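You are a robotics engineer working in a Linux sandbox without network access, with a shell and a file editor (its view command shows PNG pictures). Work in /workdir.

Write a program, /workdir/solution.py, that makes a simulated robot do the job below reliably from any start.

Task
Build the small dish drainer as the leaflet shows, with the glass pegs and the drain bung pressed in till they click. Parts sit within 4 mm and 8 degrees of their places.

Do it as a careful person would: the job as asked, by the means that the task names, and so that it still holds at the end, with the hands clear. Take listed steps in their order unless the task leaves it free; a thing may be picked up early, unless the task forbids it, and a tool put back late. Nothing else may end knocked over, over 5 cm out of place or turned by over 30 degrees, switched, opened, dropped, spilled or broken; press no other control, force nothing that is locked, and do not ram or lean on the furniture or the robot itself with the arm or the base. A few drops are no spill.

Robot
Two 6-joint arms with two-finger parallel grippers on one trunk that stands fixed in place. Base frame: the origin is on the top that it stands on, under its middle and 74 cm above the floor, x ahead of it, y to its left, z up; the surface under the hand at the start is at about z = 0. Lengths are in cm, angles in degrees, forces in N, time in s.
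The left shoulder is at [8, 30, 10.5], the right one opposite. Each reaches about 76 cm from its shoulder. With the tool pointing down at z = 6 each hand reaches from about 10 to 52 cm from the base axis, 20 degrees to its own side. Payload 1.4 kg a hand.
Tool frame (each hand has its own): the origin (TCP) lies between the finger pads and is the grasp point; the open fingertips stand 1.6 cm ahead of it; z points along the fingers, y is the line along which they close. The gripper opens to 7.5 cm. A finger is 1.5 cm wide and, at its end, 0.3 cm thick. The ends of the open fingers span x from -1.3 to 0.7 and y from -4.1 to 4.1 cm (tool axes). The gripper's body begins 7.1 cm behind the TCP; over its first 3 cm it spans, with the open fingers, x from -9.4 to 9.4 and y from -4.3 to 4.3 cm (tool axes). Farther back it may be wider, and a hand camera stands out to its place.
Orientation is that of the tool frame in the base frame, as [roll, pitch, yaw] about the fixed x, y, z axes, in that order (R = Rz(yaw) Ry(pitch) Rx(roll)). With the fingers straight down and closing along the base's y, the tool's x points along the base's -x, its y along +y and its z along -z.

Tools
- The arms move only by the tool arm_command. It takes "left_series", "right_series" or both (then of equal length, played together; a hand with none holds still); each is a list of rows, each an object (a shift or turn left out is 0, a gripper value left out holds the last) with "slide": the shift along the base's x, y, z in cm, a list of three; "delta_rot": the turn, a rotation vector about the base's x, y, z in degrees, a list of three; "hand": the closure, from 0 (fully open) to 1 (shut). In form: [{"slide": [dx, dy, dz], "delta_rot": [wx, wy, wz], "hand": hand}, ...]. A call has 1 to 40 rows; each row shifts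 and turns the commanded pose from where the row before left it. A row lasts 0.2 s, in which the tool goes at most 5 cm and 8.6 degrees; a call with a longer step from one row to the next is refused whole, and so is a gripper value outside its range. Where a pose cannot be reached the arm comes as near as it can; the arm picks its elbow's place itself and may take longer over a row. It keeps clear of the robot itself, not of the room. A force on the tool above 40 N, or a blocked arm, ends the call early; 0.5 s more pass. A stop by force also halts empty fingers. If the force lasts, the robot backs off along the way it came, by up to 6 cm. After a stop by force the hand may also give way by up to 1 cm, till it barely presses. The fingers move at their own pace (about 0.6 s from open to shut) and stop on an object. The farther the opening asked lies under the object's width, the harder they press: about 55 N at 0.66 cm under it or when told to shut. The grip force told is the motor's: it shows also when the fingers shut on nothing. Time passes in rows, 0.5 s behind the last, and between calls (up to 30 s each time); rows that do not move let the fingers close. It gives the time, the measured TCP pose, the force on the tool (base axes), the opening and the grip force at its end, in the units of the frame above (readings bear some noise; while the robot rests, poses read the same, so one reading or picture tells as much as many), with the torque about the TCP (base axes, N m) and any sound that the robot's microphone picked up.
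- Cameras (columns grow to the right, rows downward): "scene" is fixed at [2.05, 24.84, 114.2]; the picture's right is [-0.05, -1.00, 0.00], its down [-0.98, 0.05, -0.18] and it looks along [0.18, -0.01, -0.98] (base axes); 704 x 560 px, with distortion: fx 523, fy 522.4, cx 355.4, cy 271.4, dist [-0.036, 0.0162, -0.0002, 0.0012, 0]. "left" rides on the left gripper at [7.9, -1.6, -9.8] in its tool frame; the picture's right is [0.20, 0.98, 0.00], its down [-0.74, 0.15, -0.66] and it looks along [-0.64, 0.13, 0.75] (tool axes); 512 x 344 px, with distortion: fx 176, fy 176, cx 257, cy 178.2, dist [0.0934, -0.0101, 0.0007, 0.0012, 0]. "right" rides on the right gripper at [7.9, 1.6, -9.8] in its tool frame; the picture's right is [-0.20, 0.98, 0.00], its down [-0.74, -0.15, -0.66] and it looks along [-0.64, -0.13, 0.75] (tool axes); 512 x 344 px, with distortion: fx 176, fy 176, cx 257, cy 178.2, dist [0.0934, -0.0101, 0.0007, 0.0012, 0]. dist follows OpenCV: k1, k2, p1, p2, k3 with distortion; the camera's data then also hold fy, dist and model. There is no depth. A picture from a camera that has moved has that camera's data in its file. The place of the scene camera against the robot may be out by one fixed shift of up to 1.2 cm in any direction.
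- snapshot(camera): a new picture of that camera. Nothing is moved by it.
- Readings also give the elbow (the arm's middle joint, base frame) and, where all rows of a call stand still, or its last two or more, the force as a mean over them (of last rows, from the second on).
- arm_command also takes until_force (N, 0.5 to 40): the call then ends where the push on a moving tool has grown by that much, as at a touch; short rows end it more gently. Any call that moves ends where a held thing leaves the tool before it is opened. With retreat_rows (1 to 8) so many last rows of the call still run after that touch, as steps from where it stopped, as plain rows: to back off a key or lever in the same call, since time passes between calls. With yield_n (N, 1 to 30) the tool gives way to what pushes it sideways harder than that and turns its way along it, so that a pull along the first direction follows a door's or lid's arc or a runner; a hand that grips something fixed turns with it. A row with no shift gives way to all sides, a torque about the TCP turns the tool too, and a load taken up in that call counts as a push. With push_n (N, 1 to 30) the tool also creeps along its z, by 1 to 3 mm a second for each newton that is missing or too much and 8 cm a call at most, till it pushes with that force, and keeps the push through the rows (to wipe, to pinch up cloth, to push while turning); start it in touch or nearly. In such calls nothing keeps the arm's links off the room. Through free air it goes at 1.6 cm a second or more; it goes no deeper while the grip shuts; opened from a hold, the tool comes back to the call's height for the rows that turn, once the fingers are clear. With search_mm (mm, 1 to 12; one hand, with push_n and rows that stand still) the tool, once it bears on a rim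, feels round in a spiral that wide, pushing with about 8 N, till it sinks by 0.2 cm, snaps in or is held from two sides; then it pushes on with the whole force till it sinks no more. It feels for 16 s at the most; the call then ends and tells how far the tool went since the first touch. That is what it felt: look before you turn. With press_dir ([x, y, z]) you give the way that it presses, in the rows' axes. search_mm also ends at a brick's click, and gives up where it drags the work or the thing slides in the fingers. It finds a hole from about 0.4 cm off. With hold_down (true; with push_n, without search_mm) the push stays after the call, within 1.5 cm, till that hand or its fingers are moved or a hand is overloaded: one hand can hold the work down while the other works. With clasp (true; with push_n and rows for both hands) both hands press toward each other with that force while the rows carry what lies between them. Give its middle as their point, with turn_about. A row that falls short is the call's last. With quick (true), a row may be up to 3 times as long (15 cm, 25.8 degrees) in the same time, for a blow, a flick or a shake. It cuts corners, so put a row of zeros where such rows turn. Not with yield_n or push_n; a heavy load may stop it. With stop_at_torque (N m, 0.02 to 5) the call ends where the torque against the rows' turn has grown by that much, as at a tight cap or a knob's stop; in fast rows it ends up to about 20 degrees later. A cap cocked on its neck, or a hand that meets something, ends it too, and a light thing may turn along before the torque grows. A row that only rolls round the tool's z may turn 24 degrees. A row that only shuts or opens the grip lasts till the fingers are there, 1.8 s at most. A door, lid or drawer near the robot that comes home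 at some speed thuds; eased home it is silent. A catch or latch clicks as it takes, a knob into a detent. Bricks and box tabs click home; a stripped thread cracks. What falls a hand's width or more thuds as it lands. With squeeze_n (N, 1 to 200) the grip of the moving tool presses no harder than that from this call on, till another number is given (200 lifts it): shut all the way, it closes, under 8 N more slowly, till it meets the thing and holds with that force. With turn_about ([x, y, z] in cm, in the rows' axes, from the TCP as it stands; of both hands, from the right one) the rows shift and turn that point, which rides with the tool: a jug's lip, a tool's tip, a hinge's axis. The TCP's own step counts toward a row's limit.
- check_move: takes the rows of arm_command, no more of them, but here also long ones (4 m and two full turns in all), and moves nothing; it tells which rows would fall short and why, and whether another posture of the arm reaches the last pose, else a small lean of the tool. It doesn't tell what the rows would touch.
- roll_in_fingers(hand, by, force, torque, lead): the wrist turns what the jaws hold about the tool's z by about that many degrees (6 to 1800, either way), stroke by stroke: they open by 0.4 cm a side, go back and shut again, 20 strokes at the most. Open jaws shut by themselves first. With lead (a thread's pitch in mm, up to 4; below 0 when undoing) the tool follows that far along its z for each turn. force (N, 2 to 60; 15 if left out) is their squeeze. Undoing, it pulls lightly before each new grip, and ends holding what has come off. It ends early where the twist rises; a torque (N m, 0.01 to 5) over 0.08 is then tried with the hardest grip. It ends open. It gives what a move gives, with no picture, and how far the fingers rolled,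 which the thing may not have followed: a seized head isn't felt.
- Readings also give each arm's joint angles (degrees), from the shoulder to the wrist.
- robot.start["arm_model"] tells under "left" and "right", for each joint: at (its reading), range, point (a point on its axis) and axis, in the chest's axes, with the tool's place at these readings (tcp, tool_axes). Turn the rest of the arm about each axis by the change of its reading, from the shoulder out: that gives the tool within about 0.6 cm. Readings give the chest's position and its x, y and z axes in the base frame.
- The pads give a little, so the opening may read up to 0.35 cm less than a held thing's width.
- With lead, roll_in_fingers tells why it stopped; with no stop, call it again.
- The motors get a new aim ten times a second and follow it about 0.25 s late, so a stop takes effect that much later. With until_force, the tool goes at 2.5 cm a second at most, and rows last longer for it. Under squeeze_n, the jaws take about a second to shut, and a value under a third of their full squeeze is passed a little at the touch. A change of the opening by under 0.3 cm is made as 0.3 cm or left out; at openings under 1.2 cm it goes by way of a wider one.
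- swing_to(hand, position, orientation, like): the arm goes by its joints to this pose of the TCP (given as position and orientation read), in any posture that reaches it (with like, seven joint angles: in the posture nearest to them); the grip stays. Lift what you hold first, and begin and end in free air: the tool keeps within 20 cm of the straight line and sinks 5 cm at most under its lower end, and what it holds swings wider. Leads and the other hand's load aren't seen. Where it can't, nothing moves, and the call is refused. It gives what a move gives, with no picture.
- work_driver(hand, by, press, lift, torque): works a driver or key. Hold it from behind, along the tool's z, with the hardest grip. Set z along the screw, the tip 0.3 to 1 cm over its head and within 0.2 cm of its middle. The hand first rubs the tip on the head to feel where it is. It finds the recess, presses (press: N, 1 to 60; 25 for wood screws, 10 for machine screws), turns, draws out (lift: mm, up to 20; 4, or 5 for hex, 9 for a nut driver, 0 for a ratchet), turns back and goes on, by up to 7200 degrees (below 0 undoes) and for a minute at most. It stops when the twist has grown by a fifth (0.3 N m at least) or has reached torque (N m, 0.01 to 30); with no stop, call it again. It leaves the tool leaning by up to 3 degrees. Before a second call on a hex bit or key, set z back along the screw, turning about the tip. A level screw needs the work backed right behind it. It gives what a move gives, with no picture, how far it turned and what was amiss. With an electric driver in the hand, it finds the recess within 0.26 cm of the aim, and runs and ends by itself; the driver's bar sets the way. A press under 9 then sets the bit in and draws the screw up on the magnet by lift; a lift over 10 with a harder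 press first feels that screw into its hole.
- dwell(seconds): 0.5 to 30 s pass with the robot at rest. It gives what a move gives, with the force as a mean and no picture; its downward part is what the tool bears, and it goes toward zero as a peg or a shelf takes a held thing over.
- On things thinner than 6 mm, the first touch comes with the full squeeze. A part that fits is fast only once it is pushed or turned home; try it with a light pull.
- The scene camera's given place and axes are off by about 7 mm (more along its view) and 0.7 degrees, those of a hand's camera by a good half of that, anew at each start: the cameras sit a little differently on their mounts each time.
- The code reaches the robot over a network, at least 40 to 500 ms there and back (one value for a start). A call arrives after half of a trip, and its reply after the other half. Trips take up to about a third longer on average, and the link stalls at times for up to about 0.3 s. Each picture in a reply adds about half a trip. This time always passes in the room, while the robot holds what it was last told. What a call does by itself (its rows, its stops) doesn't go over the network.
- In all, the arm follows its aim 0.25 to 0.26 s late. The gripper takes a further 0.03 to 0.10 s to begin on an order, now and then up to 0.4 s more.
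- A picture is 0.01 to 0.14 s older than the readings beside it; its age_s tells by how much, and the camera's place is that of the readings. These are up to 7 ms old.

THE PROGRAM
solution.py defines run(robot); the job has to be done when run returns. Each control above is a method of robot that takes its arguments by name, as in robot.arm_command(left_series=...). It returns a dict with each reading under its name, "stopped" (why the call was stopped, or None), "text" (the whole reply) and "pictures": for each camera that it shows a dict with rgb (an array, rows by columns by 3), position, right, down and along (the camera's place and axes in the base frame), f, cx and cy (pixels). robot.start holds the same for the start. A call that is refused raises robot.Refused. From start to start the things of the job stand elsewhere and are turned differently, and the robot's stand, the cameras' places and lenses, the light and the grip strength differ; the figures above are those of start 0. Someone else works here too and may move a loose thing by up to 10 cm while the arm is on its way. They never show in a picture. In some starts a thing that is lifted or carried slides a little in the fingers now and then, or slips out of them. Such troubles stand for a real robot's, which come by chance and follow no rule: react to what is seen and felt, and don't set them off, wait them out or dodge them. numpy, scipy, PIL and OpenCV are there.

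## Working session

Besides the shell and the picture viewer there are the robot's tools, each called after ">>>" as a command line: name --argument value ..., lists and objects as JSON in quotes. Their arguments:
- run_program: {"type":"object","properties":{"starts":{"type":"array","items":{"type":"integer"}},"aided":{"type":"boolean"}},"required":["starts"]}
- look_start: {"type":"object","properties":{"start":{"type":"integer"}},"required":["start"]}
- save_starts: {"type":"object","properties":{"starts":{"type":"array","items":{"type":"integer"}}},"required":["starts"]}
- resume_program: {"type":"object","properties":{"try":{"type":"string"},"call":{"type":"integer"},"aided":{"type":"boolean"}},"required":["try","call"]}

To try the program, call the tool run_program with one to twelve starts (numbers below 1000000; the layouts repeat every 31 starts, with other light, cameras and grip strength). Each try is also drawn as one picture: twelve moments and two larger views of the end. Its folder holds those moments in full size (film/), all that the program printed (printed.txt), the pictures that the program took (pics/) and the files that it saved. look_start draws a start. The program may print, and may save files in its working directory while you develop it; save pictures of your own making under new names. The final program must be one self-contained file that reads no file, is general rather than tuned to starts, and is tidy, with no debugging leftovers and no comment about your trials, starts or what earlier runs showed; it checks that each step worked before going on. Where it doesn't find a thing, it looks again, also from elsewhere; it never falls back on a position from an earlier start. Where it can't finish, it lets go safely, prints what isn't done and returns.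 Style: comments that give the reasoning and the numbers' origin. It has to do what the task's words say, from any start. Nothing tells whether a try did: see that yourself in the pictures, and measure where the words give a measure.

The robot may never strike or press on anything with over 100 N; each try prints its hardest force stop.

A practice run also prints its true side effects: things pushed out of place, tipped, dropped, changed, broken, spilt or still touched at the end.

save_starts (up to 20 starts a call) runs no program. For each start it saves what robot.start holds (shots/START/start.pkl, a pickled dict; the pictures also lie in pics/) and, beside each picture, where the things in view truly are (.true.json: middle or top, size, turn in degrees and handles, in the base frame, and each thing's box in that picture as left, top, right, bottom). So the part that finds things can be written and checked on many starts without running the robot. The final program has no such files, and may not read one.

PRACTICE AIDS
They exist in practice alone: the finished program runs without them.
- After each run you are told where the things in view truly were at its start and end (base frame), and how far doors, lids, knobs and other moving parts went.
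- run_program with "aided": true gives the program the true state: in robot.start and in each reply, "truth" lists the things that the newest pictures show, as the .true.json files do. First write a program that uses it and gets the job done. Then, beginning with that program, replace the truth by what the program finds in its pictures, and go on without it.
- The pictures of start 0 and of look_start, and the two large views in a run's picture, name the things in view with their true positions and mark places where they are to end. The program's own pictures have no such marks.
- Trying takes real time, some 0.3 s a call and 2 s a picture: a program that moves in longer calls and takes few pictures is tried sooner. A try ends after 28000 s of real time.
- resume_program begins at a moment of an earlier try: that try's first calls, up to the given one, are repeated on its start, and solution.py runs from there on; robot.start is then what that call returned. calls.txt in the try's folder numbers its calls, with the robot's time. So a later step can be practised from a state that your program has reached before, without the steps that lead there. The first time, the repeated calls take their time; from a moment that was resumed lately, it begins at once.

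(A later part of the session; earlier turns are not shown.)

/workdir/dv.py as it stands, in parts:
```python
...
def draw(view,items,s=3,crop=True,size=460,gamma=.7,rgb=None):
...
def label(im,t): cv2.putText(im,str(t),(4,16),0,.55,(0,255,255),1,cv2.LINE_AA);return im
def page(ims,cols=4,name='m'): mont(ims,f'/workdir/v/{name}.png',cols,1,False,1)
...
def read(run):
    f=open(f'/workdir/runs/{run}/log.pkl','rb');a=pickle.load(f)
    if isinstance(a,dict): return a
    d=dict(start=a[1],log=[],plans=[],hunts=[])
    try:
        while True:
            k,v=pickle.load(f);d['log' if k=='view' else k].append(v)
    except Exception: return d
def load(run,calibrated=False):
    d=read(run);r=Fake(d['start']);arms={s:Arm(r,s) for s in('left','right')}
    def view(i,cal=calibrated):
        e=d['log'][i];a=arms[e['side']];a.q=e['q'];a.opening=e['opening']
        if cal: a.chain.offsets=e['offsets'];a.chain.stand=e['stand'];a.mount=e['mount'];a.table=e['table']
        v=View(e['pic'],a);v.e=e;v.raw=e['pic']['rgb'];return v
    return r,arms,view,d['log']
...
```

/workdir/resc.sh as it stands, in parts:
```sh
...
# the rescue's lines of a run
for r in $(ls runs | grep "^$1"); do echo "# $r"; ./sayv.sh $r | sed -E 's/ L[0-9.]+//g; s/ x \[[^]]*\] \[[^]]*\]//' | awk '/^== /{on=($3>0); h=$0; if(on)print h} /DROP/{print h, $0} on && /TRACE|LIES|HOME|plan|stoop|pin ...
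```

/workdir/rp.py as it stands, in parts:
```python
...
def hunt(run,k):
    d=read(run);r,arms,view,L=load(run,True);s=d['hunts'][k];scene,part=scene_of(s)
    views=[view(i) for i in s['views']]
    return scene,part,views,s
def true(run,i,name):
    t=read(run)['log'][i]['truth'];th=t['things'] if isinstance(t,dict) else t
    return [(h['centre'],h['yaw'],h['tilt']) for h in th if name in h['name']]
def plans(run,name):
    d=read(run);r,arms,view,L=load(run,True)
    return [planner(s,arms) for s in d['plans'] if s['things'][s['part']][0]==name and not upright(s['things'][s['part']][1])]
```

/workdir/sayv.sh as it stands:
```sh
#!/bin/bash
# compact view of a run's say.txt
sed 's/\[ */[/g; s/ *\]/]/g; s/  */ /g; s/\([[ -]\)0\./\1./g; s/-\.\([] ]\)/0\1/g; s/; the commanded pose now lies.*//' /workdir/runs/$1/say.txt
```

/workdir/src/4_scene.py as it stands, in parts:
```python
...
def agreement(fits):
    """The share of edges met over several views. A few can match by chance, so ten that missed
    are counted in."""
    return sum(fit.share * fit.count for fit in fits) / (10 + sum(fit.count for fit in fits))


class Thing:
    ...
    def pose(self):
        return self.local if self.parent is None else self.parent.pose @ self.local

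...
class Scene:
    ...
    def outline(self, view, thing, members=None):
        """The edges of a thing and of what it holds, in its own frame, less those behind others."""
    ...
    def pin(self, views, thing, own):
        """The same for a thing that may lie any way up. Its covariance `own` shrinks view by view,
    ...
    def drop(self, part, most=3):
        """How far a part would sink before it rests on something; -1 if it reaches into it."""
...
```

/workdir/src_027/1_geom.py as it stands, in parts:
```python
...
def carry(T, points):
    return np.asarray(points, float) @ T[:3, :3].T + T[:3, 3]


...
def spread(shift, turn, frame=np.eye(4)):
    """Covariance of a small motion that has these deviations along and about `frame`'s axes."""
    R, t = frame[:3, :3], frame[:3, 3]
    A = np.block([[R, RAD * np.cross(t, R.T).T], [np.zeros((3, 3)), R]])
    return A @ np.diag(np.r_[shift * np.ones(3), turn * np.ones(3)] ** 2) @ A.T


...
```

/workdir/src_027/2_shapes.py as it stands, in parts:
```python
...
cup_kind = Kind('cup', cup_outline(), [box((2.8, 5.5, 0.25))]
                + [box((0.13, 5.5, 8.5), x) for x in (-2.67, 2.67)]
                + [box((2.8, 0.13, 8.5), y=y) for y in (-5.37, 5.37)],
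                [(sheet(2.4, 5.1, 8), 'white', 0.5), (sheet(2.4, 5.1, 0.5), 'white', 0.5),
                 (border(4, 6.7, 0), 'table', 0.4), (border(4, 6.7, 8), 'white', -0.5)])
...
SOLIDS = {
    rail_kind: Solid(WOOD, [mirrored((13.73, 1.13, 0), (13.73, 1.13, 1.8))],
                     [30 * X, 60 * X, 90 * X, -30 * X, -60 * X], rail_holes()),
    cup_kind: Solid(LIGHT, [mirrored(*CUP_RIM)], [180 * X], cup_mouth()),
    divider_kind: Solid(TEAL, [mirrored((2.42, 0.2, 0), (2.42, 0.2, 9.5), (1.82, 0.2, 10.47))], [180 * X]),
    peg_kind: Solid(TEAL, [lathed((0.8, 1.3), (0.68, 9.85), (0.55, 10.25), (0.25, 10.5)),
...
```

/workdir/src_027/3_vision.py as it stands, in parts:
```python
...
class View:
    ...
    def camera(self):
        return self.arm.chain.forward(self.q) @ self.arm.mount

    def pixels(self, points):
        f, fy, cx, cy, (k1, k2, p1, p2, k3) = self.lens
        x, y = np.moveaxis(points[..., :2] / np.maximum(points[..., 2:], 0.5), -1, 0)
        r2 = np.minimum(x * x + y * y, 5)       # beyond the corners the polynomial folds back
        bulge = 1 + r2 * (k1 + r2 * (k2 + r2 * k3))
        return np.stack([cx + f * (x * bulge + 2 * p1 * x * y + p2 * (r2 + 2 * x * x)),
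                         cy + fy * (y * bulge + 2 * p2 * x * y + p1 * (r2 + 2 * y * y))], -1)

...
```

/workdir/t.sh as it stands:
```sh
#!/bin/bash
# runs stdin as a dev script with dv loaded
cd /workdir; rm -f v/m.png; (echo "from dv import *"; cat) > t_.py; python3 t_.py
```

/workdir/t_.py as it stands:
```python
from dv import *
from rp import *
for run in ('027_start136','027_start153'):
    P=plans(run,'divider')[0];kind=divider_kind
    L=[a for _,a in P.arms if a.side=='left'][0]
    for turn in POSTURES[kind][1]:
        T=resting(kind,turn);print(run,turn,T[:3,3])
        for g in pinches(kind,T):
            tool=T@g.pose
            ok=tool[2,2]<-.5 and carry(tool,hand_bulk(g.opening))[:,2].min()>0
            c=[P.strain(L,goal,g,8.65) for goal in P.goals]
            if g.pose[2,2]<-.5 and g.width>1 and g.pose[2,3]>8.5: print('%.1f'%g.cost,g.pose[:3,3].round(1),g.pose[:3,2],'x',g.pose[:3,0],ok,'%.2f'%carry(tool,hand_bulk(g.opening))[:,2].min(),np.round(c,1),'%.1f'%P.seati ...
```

```bash
cd /workdir && ./sayv.sh 027_start154 | awk '/^== cup/{on=1} /^== peg/{on=0} on' | sed -E 's/ L[0-9.]+//g' | cut -c1-210 | head -48
```

```text
== cup 0 210
 v57 cup .96 161 [-.07 .17 0 .31 .18 .23] v58 cup .98 161 [-.09 .27 .04 .65 .34 -.25]
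 v59 cup .79 121 [-.08 .13 .02 .82 .61 .31] raw [-.11 -.02 .16 .4 .2 .12] shut 5.53 [-.11 -.02 .16 .4 .2 .12] axis [-.18 .02 -.98] x [-.97 .13 .18] [50.44 13.54 106.11 69.51 81.5 41.74]
 DROP cup 1 [24.23 8.85 14.21] c226

TROUBLE the cup was dropped
== cup 1 230
 SEARCH cup
 TRACE v60 [23.13 9.93 18.18] 428/0.84 [23.3 -1.1 4.] [.2 .91 -.35] 419/0.83 [23.2 -1.1 4.] [.2 .92 -.35] 417/0.91 [23.2 -1.1 4.] [-.2 -.91 .36]
 TRACE v67 [23.27 -1.15 4.02] 516/0.93 [23.3 -1.2 4.1] [.2 .91 -.36] 420/0.89 [23.3 -1.1 4.1] [-.2 -.91 .37] 419/0.89 [23.3 -1.1 4.1] [-.2 -.91 .37]
 LIES [23.28 -1.17 4.08] [.2 .91 -.36] sink -1.00
 BARRED left [8.65 4.46 3.87] [0 .05 -1.]
 plan 6.2 left grip 2.4 axis [-.06 -.3 -.95] to [-1.68 60.12 2.8] [.87 -.5 .] [.05 -.03 -1.]
 >268 t629 l p [18.8 3.06 7.27] z [-.05 -.33 -.94] F [-1.3 3. 17.7] op 1.56 {'until_force': 10} stopped in row 2 (left hand): the force on the tool passed its limit at 49 N (the readings are from after the stop
 stoop [-.49 .11 -3.13 -.6 -1.2 -.59] [.19 .47 3.13] [-1.3 3. 17.7]

TROUBLE the cup was not between the fingers, which shut to .0 cm
== cup 2 272
 SEARCH cup
 TRACE v74 [23.28 -1.17 4.08] 497/0.89 [24. -1.7 4.1] [.16 .93 -.34] 416/0.93 [24. -1.7 4.1] [-.17 -.92 .35] 416/0.93 [24. -1.7 4.1] [-.17 -.92 .35]
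 LIES [24.02 -1.68 4.07] [.16 .93 -.34] sink -1.00
 BARRED left [8.65 4.48 4.88] [0 .03 -1.]
 plan 6.8 left grip 3.0 axis [-.05 -.31 -.95] to [-1.68 60.12 2.8] [.87 -.5 .] [.03 -.02 -1.]
 >296 t695 l p [19.49 3.06 7.26] z [-.03 -.31 -.95] F [-1.9 2.4 2.6] op 1.61 {'until_force': 10} stopped in row 3 (left hand): the force on the tool changed by as much as was asked 
 stoop [.15 .09 -2.28 -.61 .14 -.44] [.22 .82 2.12] [-1.9 2.4 2.6]

TROUBLE the cup was not between the fingers, which shut to .0 cm
== cup 3 300
 SEARCH cup
 TRACE v81 [24.02 -1.68 4.07] 493/0.88 [24.6 -1.7 4.1] [.1 .94 -.33] 429/0.94 [24.6 -1.7 4.] [-.1 -.94 .32] 423/0.93 [24.6 -1.7 4.] [-.1 -.94 .33]
 LIES [24.63 -1.74 4.06] [.1 .94 -.33] sink -1.00
 BARRED left [8.65 4.5 3.89] [0 .02 -1.]
 plan 6.9 left grip 2.4 axis [-.03 -.31 -.95] to [-1.68 60.12 2.8] [.87 -.5 .] [.02 -.01 -1.]
 >324 t760 l p [19.67 2.12 7.34] z [-.02 -.31 -.95] F [-1.9 3.5 16.8] op 1.6 {'until_force': 10} stopped in row 3 (left hand): the force on the tool passed its limit at 49 N (the readings are from after the sto
 stoop [-.36 .02 -3.1 -.67 -.39 -.49] [.08 .61 3.06] [-1.9 3.5 16.8]

TROUBLE the cup was not between the fingers, which shut to .0 cm
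== cup 4 328
 SEARCH cup
 TRACE v88 [24.63 -1.74 4.06] 490/0.89 [25.1 -2. 4.] [.07 .94 -.32] 412/0.93 [25.1 -2. 4.] [-.07 -.94 .33] 406/0.92 [25.1 -2. 4.] [-.07 -.94 .33]
 LIES [25.09 -2.03 4.04] [.07 .94 -.32] sink -1.00
 BARRED left [8.65 4.51 2.89] [0 .01 -1.]
 plan 7.4 left grip 3.6 axis [-.02 -.31 -.95] to [23.12 -.68 2.8] [-.5 .87 .] [-.01 .01 -1.]
 >350 t822 l p [20.1 2.18 7.23] z [0 -.3 -.95] F [-1.5 1.1 7.6] op 1.56 stopped in row 8 (left hand): the force on the tool passed its limit at 48 N (the readings are from after the stop) 
 >351 t825 l p [20.01 2.25 7.22] z [0 -.3 -.95] F [-1.7 2.3 5.4] op 1.56 stopped in row 9 (left hand): the force on the tool passed its limit at 43 N (the readings are from after the stop) 
 >352 t826 l p [19.92 2.39 7.23] z [-.01 -.29 -.96] F [-1. 2.6 1.2] op 1.56 {'until_force': 10} stopped in row 3 (left hand): the force on the tool changed by as much as was asked 
 stoop [.33 -.13 -4.22 -.87 1.37 .06] [-.01 1.62 3.91] [-1. 2.6 1.2]
```

```bash
cd /workdir && ./t.sh <<'E'
from rp import *
run='027_start154'
r,arms,view,L=load(run,True);o=[]
d=read(run)
P=plans(run,'cup')[0]
for i in (67,68,69,70,71,73):
    v=view(i);T=P.part.pose
    rows=SOLIDS[cup_kind].outline(carry(inv(T),v.camera[:3,3]))
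    o.append(label(draw(v,[(rows,inv(v.camera)@T)],size=400),i))
page(o,3)
print(true(run,67,'cutlery'))
E
./sayv.sh 027_start154 | awk '/^== cup/{on=1} /^== peg/{on=0} on' | grep -E "LIES|HOME|TROUBLE|^==" | cut -c1-100 | tail -32
```

```text
[([23.0, -1.0, 4.1], -102.0, 69)]
 LIES [26.45 -2.8 4.06] [-.06 .94 -.32] sink -1.00
TROUBLE the cup was not between the fingers, which shut to .0 cm
== cup 2 906
 LIES [26.78 -2.82 4.09] [-.08 .94 -.33] sink -1.00
TROUBLE the cup was not between the fingers, which shut to .0 cm
== cup 3 931
 LIES [26.31 -2.71 4.09] [-.12 .94 -.33] sink -1.00
TROUBLE the cup was not between the fingers, which shut to .0 cm
== cup 4 957
 LIES [26.28 -2.71 4.09] [-.13 .93 -.34] sink -1.00
TROUBLE the cup was not between the fingers, which shut to .0 cm
== cup 5 983
 LIES [26.46 -2.85 4.07] [-.15 .93 -.33] sink -1.00
TROUBLE the cup was not between the fingers, which shut to .0 cm
== cup 6 1009
 LIES [26.81 -2.87 4.09] [-.16 .93 -.34] sink -1.00
TROUBLE the cup was not between the fingers, which shut to .0 cm
== cup 7 1035
 LIES [27.26 -2.99 4.11] [-.16 .93 -.34] sink -1.00
TROUBLE the cup was not between the fingers, which shut to .0 cm
== cup 8 1061
 LIES [27.66 -3.2 4.09] [-.16 .93 -.34] sink -1.00
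TROUBLE the cup was not between the fingers, which shut to .0 cm
== cup 9 1088
 LIES [27.75 -3.42 4.28] [-.01 .01 1.] sink -1.00
== divider 0 1137
TROUBLE the divider stand is not at its place
== divider 1 1143
TROUBLE the divider was dropped
== divider 2 1179
 LIES [37.53 23.85 2.94] [-.99 -.17 .02] sink -.00
TROUBLE neither arm can take the divider as it lies
```

View /workdir/v/m.png

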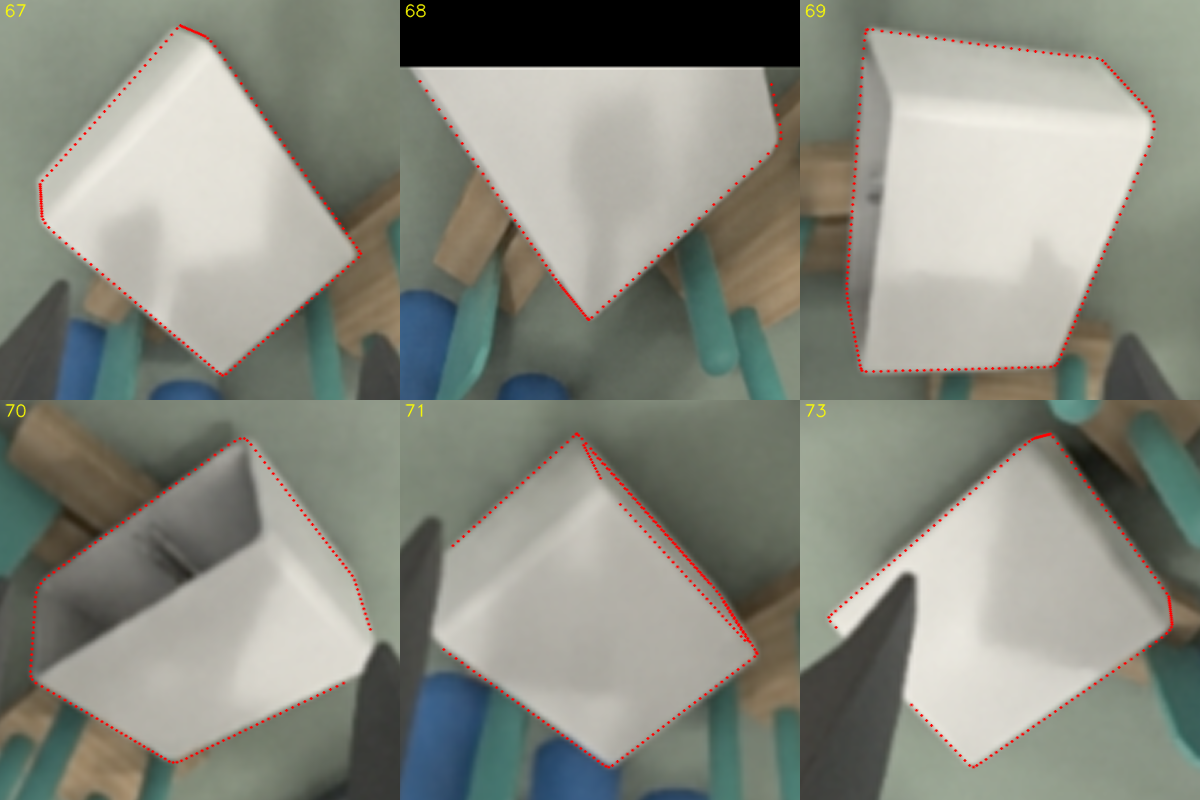

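```bash
cd /workdir && cat src/3_vision.py | sed -n 1,180p
```

```text
# ---------------------------------------------------------------------------------------------
# Pictures, and the fit of an outline to their edges
# ---------------------------------------------------------------------------------------------

# A finger in the tool frame, y counted from its pad, as two convex pieces.
FINGER = [np.array([(0.6, 0, 1.65), (0.6, 0.3, 1.65), (-1.0, 0, 1.6), (-1.0, 0.3, 1.6),
                    (0.6, 0, -1.4), (0.6, 0.82, -1.4), (-3.2, 0, -1.4), (-3.2, 0.8, -1.4)]),
          np.array([(0.6, 0, -1.4), (0.6, 0.82, -1.4), (-3.2, 0, -1.4), (-3.2, 0.8, -1.4),
                    (0.6, 0, -6.6), (0.6, 2.5, -5.3), (0.6, 2.5, -7), (-8.5, 0, -6.6),
                    (-8.5, 2.5, -6.6)])]


def fingers(opening):
    return [(piece + opening / 2 * Y) * (1, side, 1) for piece in FINGER for side in (-1, 1)]


def finger_outline(opening):
    """The fingers' crisp edges; they show where the camera truly sits on its hand."""
    edges = Outline()
    for side in (-1, 1):
        for a, b, face in (((0.6, 0.38, 0.8), (0.6, 0.79, -1.3), 0),
                           ((0.6, 0.96, -1.63), (0.6, 2.35, -4.98), 0),
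                           ((-4.76, 0.21, -3.16), (-1.53, 0, 0.46), -1),
                           ((0.6, 0, -1.3), (0.6, 0, 0.8), 1),
                           ((0.5, 0.04, 1.655), (0.5, 0.14, 1.655), 0)):
            ends = (np.array([a, b]) + opening / 2 * Y) * (1, side, 1)
            edges.line(*ends[::-side], DARK, 0.05 if b[2] > 1.6 else 0.15, face=face * side * Y)
    return edges.rows


class View:
    """One picture of a hand camera, with the arm's joints and opening at that moment."""

    def __init__(self, picture, arm):
        self.arm, self.opening = arm, arm.opening
        self.lens = [picture[key] for key in ('f', 'fy', 'cx', 'cy', 'dist')]
        self.rgb = cv2.GaussianBlur(picture['rgb'].astype(np.float32), (0, 0), 0.6)
        self.q = arm.told.solve(camera_of(picture) @ inv(arm.told_mount), arm.q, margin=-5)[0]
        self.rgb = self.rgb[:int(0.72 * len(self.rgb))]     # below that lies the gripper's body
        self.blinds = [ConvexHull(carry(inv(arm.mount), piece)).equations
                       for piece in fingers(self.opening)]

    @property
    def camera(self):
        return self.arm.chain.forward(self.q) @ self.arm.mount

    def pixels(self, points):
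        f, fy, cx, cy, (k1, k2, p1, p2, k3) = self.lens
        x, y = np.moveaxis(points[..., :2] / np.maximum(points[..., 2:], 0.5), -1, 0)
        r2 = np.minimum(x * x + y * y, 5)       # beyond the corners the polynomial folds back
        bulge = 1 + r2 * (k1 + r2 * (k2 + r2 * k3))
        return np.stack([cx + f * (x * bulge + 2 * p1 * x * y + p2 * (r2 + 2 * x * x)),
                         cy + fy * (y * bulge + 2 * p2 * x * y + p1 * (r2 + 2 * y * y))], -1)

    def shows(self, points):
        """Pixels of these points (camera frame), and which of them are in plain sight."""
        at, size = self.pixels(points), np.array(self.rgb.shape[1::-1])
        seen = (points[..., 2] > 2) & ((at >= 3) & (at <= size - 4)).all(-1)
        for planes in self.blinds:
            # Where each sight line enters and leaves a finger, taken 1.2 mm (2 px) too stout.
            slope = points[seen] @ planes[:, :3].T + 1e-9
            meets = (0.12 - planes[:, 3]) / slope
            enters, leaves = np.where(slope < 0, meets, 0).max(1), np.where(slope > 0, meets, 1).min(1)
            seen[seen] = enters > leaves
        return at, seen

    def trace(self, rows, T):
        """Project outline rows: pixels, outward normals, which show, and pixels per motion."""
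        R = T[:3, :3]
        points, tangent = carry(T, rows[:, POINT]), rows[:, TANGENT] @ R.T
        points = points + rows[:, RADIUS] * unit(np.cross(points, tangent))
        at, seen = self.shows(points)
        slope = np.stack([self.pixels(points + 0.01 * axis) - at for axis in (X, Y, Z)], 2) / 0.01
        along = unit((slope @ tangent[..., None])[..., 0])
        normal = along[:, ::-1] * (-1, 1)
        sight = unit(points) @ R
        seen &= ~rows[:, FACE].any(1) | ((rows[:, FACE] * sight).sum(1) < -0.03)
        seen &= (rows[:, BACK] * sight).sum(1) >= 0
        pull = (normal[:, None] @ slope)[:, 0] @ R
        return at, normal, seen, np.c_[pull, RAD * np.cross(rows[:, POINT], pull)]

    def contrast(self, at, normal, kinds, reach):
        """Edge strength at half-pixel steps across each piece, in units of the grain."""
        steps = np.arange(-2 * reach - 2, 2 * reach + 3) / 2
        colours = 0
        for aside in (-0.8, 0, 0.8):
            spots = at[:, None] + steps[:, None] * normal[:, None]
            spots = (spots + aside * normal[:, None, ::-1] * (1, -1)).astype(np.float32)
            colours = colours + cv2.remap(self.rgb, spots, None, cv2.INTER_CUBIC,
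                                          borderMode=cv2.BORDER_REPLICATE) / 3
        fall = colours[:, :-2] - colours[:, 2:]
        strength = np.where(kinds.any(1)[:, None], (fall * kinds[:, None]).sum(2),
                            norm(fall, axis=2) / 2)
        return steps[1:-1], strength / (1.5 + 0.02 * colours[:, 1:-1].mean(2))


def camera_of(picture):
    axes = np.transpose([picture[key] for key in ('right', 'down', 'along')])
    return pose(picture['position'], turn_of(axes))


class Fit:
    """An outline's pose before the camera, starting from `guess` with covariance `doubt`.

    `pose` is the result, `step` the motion from the guess, `weight` the inverse covariance that
    the picture alone gives it, and `share` the part of the `count` pieces in sight that met an edge.
    """

    def __init__(self, view, rows, guess, doubt):
        self.view, self.rows, self.guess = view, rows, guess
        self.root = np.linalg.cholesky(doubt + 1e-9 * np.eye(6))
        self.x, self.weight, self.share, self.count = np.zeros(6), np.zeros((6, 6)), 0, 0
        if self.search():
            for reach in (4, 3, 2, 2):
                self.refine(reach)

    @property
    def step(self):
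        return self.root @ self.x

    @property
    def pose(self):
        return self.guess @ pose(*self.step.reshape(2, 3))

    def measure(self, reach=None):
        at, normal, seen, J = self.view.trace(self.rows, self.pose)
        self.count = seen.sum()
        if self.count < 10:
            return None
        J = J[seen]
        reach = reach or int(np.clip(3 * np.percentile(norm(J @ self.root, axis=1), 80), 4, 30))
        return (J, *self.view.contrast(at[seen], normal[seen], self.rows[seen, KIND], reach))

    def search(self):
        """Draw poses from the doubt and close in on those that put most pieces on edges."""
        measured = self.measure()
        if measured is None:
            return False
        J, steps, strength = measured
        pieces = slice(None, None, 1 + len(J) // 250)
        J, strength = J[pieces] @ self.root, np.maximum(strength[pieces], 0)
        merit = (strength / (1.5 + strength)).astype(np.float32)
        random, mean, root = np.random.default_rng(0), np.zeros(6), np.eye(6)
        for _ in range(6):
            drawn = mean + random.standard_normal((600, 6)) @ root.T
            slack = 1 + 2 * int(0.5 * np.median(norm(J @ root, axis=1)))
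            wide = cv2.blur(cv2.dilate(merit, np.ones((1, slack))), (slack, 1))
            index = np.clip(2 * (drawn @ J.T - steps[0]) + 0.5, 0, len(steps) - 1).astype(int)
            score = wide[np.arange(len(J)), index].mean(1) - 0.004 * (drawn ** 2).sum(1)
            best = drawn[np.argsort(-score)[:30]]
            mean, root = best.mean(0), np.linalg.cholesky(np.cov(best.T) + 0.1 * root @ root.T)
        self.x = best[:5].mean(0)
        return True

    def refine(self, reach):
        """Least squares on each piece's nearest clear edge; stray ones fade out."""
        measured = self.measure(reach)
        if measured is None:
            self.share = 0
            return
        J, steps, strength = measured
        left, middle, right = strength[:, :-2], strength[:, 1:-1], strength[:, 2:]
        peak = (middle > left) & (middle >= right) & (middle > 0.5)
        merit = peak * np.sqrt(np.maximum(middle, 0)) * np.exp(-(steps[1:-1] / reach) ** 2)
        pick = np.arange(len(J)), merit.argmax(1)
        left, middle, right = left[pick], middle[pick], right[pick]
        offset = steps[1:-1][pick[1]] + (right - left) / np.maximum(8 * middle - 4 * (left + right), 1e-6)
        trust = peak[pick] * np.clip(middle / 2, 0, 1)
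        A, start = J @ self.root, self.x
        for _ in range(4):
            miss = offset - A @ (self.x - start)
            # Neighbouring pieces share their errors, so each counts as good to 0.7 px only.
            weight = trust / (1 + (4 * miss / reach) ** 2) / max(0.7, reach / 3) ** 2
            self.x = self.x + np.linalg.solve(A.T * weight @ A + np.eye(6),
                                              A.T @ (weight * miss) - self.x)
        self.weight = J.T * weight @ J
        self.share = np.mean((trust > 0.3) & (abs(miss) < 1))
```

```bash
cd /workdir && ./t.sh <<'E'
from rp import *
run='027_start154'
d=read(run)
k=[k for k,h in enumerate(d['hunts']) if h['views'][0]==67][0]
scene,part,views,s=hunt(run,k)
P=plans(run,'cup')[0];T0=P.part.pose
about=pose(cup_kind.middle);part.fallen=True;o=[]
for T in (T0,T0@about@pose(turn=180*X)@inv(about)):
    part.local=T
    F=scene.pin(views,part,spread(.3,4,about))
    print([(f.count,round(f.share,2)) for f in F],agreement(F),scene.drop(part))
    for i in (2,3,4): o.append(draw(views[i],[(scene.outline(views[i],part),F[i].pose)],size=400))
page(o,3)
E
```

```text
[(np.int64(162), np.float64(0.99)), (np.int64(81), np.float64(0.94)), (np.int64(152), np.float64(0.99)), (np.int64(130), np.float64(1.0)), (np.int64(226), np.float64(0.77)), (np.int64(152), np.float64(0.99)), (np.int64(144), np.float64(1.0))] 0.9328287606433302 -1
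[(np.int64(162), np.float64(1.0)), (np.int64(144), np.float64(0.65)), (np.int64(228), np.float64(0.85)), (np.int64(192), np.float64(0.89)), (np.int64(142), np.float64(0.98)), (np.int64(152), np.float64(0.97)), (np.int64(144), np.float64(1.0))] 0.893526405451448 -1
```

```bash
cd /workdir && for s in 146 150 151; do echo "#### $s"; ./sayv.sh 027_start$s | awk '/^== bung/{on=1} /^== (hoop|div|rail|peg)/{on=0} on' | sed -E 's/ L[0-9.]+//g' | grep -E "^==|TRACE|LIES|plan|TROUBLE|DROP|BARRED|SET|stoop|v[0-9]+ bung" | cut -c1-170 | head -24; done
```

```text
#### 146
== bung 0 425
 BARRED left [5.16 6.14 3.15] [. 0 -1.]
 BARRED left [5.38 5.97 3.13] [-.13 .11 -.98]
 BARRED left [4.95 6.32 3.13] [.13 -.11 -.98]
 BARRED left [4.74 6.5 3.05] [.26 -.22 -.94]
 BARRED left [5.02 6.39 3.13] [.09 -.15 -.98]
 BARRED right [5.38 5.97 3.13] [-.13 .11 -.98]
 BARRED left [4.95 6.32 3.13] [.13 -.11 -.98]
 BARRED right [4.95 6.32 3.13] [.13 -.11 -.98]
 BARRED right [5.58 5.79 3.05] [-.26 .22 -.94]
 BARRED right [5.02 6.39 3.13] [.09 -.15 -.98]
 v120 bung 1.00 41 [-.12 .1 -.02 .03 .02 -.02] v121 bung .77 39 [.09 -.21 -.1 .03 -.05 .06]
 v122 bung .69 32 [.02 .03 -.15 .09 -.09 0] raw [.02 -.01 .01 .16 -.08 .25] shut 1.25 [.02 -.01 .01 .16 -.08 .25] axis [-.38 -.32 -.87] x [.66 .56 -.5] [80.25 -15.84 139.
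 DROP bung 1 [15.54 17.83 14.12] c460
TROUBLE the bung was dropped
== bung 1 464
 TRACE v123 [15.61 17.85 15.34] 78/0.75 [15.5 17.8 2.7] [-.1 .06 .99] 74/0.77 [15.4 17.8 2.7] [.04 -.04 -1.] 70/0.77 [15.4 17.8 2.9] [-.03 .04 1.]
 LIES [15.49 17.81 2.13] [-.1 .06 .99] sink .60
 v130 bung .76 49 [.21 . .05 .01 -.05 -.01] v131 bung .51 53 [-.08 .4 .1 .2 -.03 .06]
TROUBLE the bung is not at its place
== bung 2 488
 BARRED right [16.07 18.49 3.93] [.17 . -.98]
 BARRED right [16.35 18.5 3.95] [0 0 -1.]
 v147 bung .33 45 [-.38 -.47 .02 -.08 .06 -.06]
#### 150
== bung 0 1492
 BARRED left [4.29 -14.53 3.15] [0 0 -1.]
 BARRED left [4.29 -14.53 3.15] [. 0 -1.]
 BARRED left [4.29 -14.53 3.15] [0 0 -1.]
 BARRED left [4.29 -14.53 3.15] [. 0 -1.]
 BARRED left [4.42 -14.29 3.13] [-.09 -.15 -.98]
 BARRED left [4.5 -14.35 3.13] [-.13 -.11 -.98]
 BARRED left [4.07 -14.35 3.13] [.13 -.11 -.98]
 v331 bung 1.00 46 [.23 -.04 -.11 .05 -.11 .02] v332 bung 1.00 52 [.19 -.03 -.03 -.02 -.02 .01]
 v333 bung 1.00 26 [-.07 .07 -.08 .05 -.02 -.03] raw [-.19 .01 .02 .18 .24 .24] shut 1.29 [-.19 .01 .02 .18 .24 .24] axis [0 0 -1.] x [1. . 0] [96.78 41.55 68.41 69.59 88
 DROP bung 1 [18.88 -4.28 14.16] c1521
TROUBLE the bung was dropped
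== bung 1 1525
 TRACE v334 [18.8 -4.1 15.41] 92/0.84 [21.4 -5.8 1.8] [.16 -.4 -.9] 91/0.84 [21.4 -5.8 1.8] [.06 -.26 -.96] 90/0.84 [21.4 -5.8 1.8] [.07 -.27 -.96]
 LIES [21.38 -5.79 2.12] [.16 -.4 -.9] sink -.30
TROUBLE neither arm can take the bung as it lies
== bung 0 1709
TROUBLE neither arm can take the bung as it lies
#### 151
== bung 0 792
 v205 bung 1.00 53 [-.01 -.07 -.1 .08 -.02 .] v206 bung 1.00 51 [.02 -.1 -.18 .06 .03 0]
TROUBLE the bung was not between the fingers, which shut to .0 cm
== bung 1 805
 TRACE v207 [9.5 -1.55 1.25] 90/0.95 [7.8 5.1 1.2] [-.01 -.14 .99] 89/0.95 [7.8 5.1 1.2] [-.01 -.12 .99] 89/0.95 [7.8 5.1 1.2] [-.02 -.13 .99]
 LIES [7.84 5.12 1.31] [-.01 -.14 .99] sink -.10
 BARRED left [7.83 4.86 3.2] [.01 .14 -.99]
 BARRED left [8. 4.64 3.14] [-.1 .27 -.96]
 BARRED left [7.83 4.86 3.2] [.01 .14 -.99]
 BARRED left [7.91 4.6 3.14] [-.04 .3 -.95]
 BARRED left [7.75 5.13 3.21] [.06 -.03 -1.]
 BARRED left [7.66 5.08 3.2] [.11 0 -.99]
 BARRED left [7.5 5.31 3.16] [.21 -.14 -.97]
 BARRED left [7.67 5.39 3.17] [.11 -.2 -.97]
 BARRED right [8. 4.64 3.14] [-.1 .27 -.96]
 v218 bung 1.00 49 [.11 .46 -.05 .04 .06 .02] v219 bung .98 44 [.06 -.09 -.16 -.03 .13 -.02]
 v220 bung .71 31 [-.03 .04 -.13 -.01 .09 .02] raw [.09 .04 -.02 -.11 .21 -.24] shut 1.26 [.09 .04 -.02 -.11 .21 -.24] axis [-.04 .3 -.95] x [.28 -.91 -.3] [83.24 12.22 1
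 DROP bung 2 [17.35 16.78 3.46] c865
TROUBLE the bung was dropped
== bung 2 869
 TRACE v221 [17.37 16.8 4.68] 37/0.60 [14.2 16. 2.8] [-.01 .76 -.66] 33/0.61 [17.1 16.7 .9] [-.2 -.15 .97] 31/0.54 [14.8 15.8 2.4] [.46 -.71 -.53]
 TRACE v228 [6.99 25.03 1.88] 40/0.63 [14.2 15.7 3.1] [.34 -.88 .33] 36/0.62 [14.3 15.7 2.9] [.65 -.02 -.76] 36/0.62 [14.2 15.7 2.9] [.19 -.9 .38]
 TRACE v235 [29.5 23.8 4.68] 33/0.57 [17.4 16.5 1.4] [.21 .19 .96] 30/0.56 [17.3 16.5 1.4] [.19 .16 .97] 23/0.61 [7.6 24.7 2.1] [.47 -.88 -.05]
 TRACE v242 [17.37 30.8 4.68] 46/0.60 [14.1 15.6 3.4] [.29 -.89 .35] 45/0.73 [17.6 31.7 1.2] [-.17 -.98 .09] 44/0.70 [17.8 31.7 1.2] [.97 .22 .12]
```

```bash
cd /workdir && for r in runs/025* runs/027*; do s=$(basename $r); ./sayv.sh $s | awk -v s=$s '/^== divider [1-9]/{on=1} /^== (hoop|bung|rail|peg|cup)/{on=0} on{print s, $0}' | sed -E 's/ L[0-9.]+//g' | grep -E "plan|PECK|placed|site" | cut -c1-190 | head -12; done
```

```text
027_start151  plan 11.2 left grip .8 axis [-.06 -.31 -.95] to [29.29 16.57 1.2] [. . 1.] [-.01 -.8 -.6]
027_start151  v157 base 1.00 52 [.1 -.03 -.01 .02 .01 -.06] site 1.00 52 [. 0 0 . . .02]
027_start151  v158 base 1.00 44 [.03 . 0 -.04 .03 .08] site 1.00 44 [. 0 0 0 . .01] held .55 .62 71 [.03 .07 -.01 .35 -.08 -.46] [.33 .09 -.57 .46 -1.85 -.38] off [.1 .12 10.57 -.52 -.43 .26
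027_start151  v159 base .96 49 [-.01 .01 -.01 . .01 .04] site .96 49 [. 0 0 . 0 .01] held .69 .74 71 [.03 .04 -.01 .16 -.09 -.32] [.24 .05 -.35 .22 -1.38 -.21] off [-.42 -.09 9.88 .1 1.19 -.
027_start151  PECK [. .] [-.07 .03 6.98 -.07 .03 .12] [1.3 1.8 5.1] .31
027_start151  PECK [-.02 -.09] [0 .03 7.04 -.64 .18 -.16] [-1.2 .1 -1.] .31
027_start151  v160 base .97 58 [.15 -.09 .04 -.05 -.11 -.19] site .97 58 [. . 0 0 . -.01] held .42 .54 71 [0 -.01 .01 -.12 .01 -.18] [-.14 -.03 .87 -.25 .8 -.19] SLID off [-.13 -.56 9.99 -1.
027_start151  PECK [.01 -.16] [.05 -.27 7.81 -.12 .03 -.3] [1.9 2.6 4.2] .31
027_start151  PECK [-.01 -.12] [.02 -.23 7.83 .12 .13 -.12] [-.8 -.3 .3] .31
027_start151  v161 base .98 53 [-.06 .05 -.03 .01 .04 .08] site .98 54 [. . 0 0 0 0] held .65 .70 72 [-.01 0 .01 -.17 .01 -.23] [.24 .03 .34 .01 -1.54 -.22] off [-1.79 .18 9.36 -.58 2.72 -1.
027_start151  PECK [-.01 -.04] [.03 -.18 7.72 .06 .08 -.18] [-.5 .1 .2] .31
027_start151  PECK [-.02 .23] [.1 .22 7.69 -.11 .28 .07] [1.8 2.3 5.1] .31
```

```bash
cd /workdir && ./t.sh <<'E'
from rp import *
o=[]
for run,ids,p in (('027_start146',(123,125,126,130),(15.5,17.8,2.1)),('027_start150',(334,336,337,338),(21.4,-5.8,2)),('027_start151',(221,223,224,225),(15.2,16.7,2.1))):
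    r,arms,view,L=load(run,True)
    print(true(run,ids[0],'bung'),true(run,ids[2],'bung'))
    for i in ids:
        v=view(i);at=v.pixels(carry(inv(v.camera),[p]))[0]
        o.append(label(draw(v,[],crop=(*at,90),size=300,rgb=v.raw),i))
page(o,4)
E
```

```text
[] []
[] []
[] []
```

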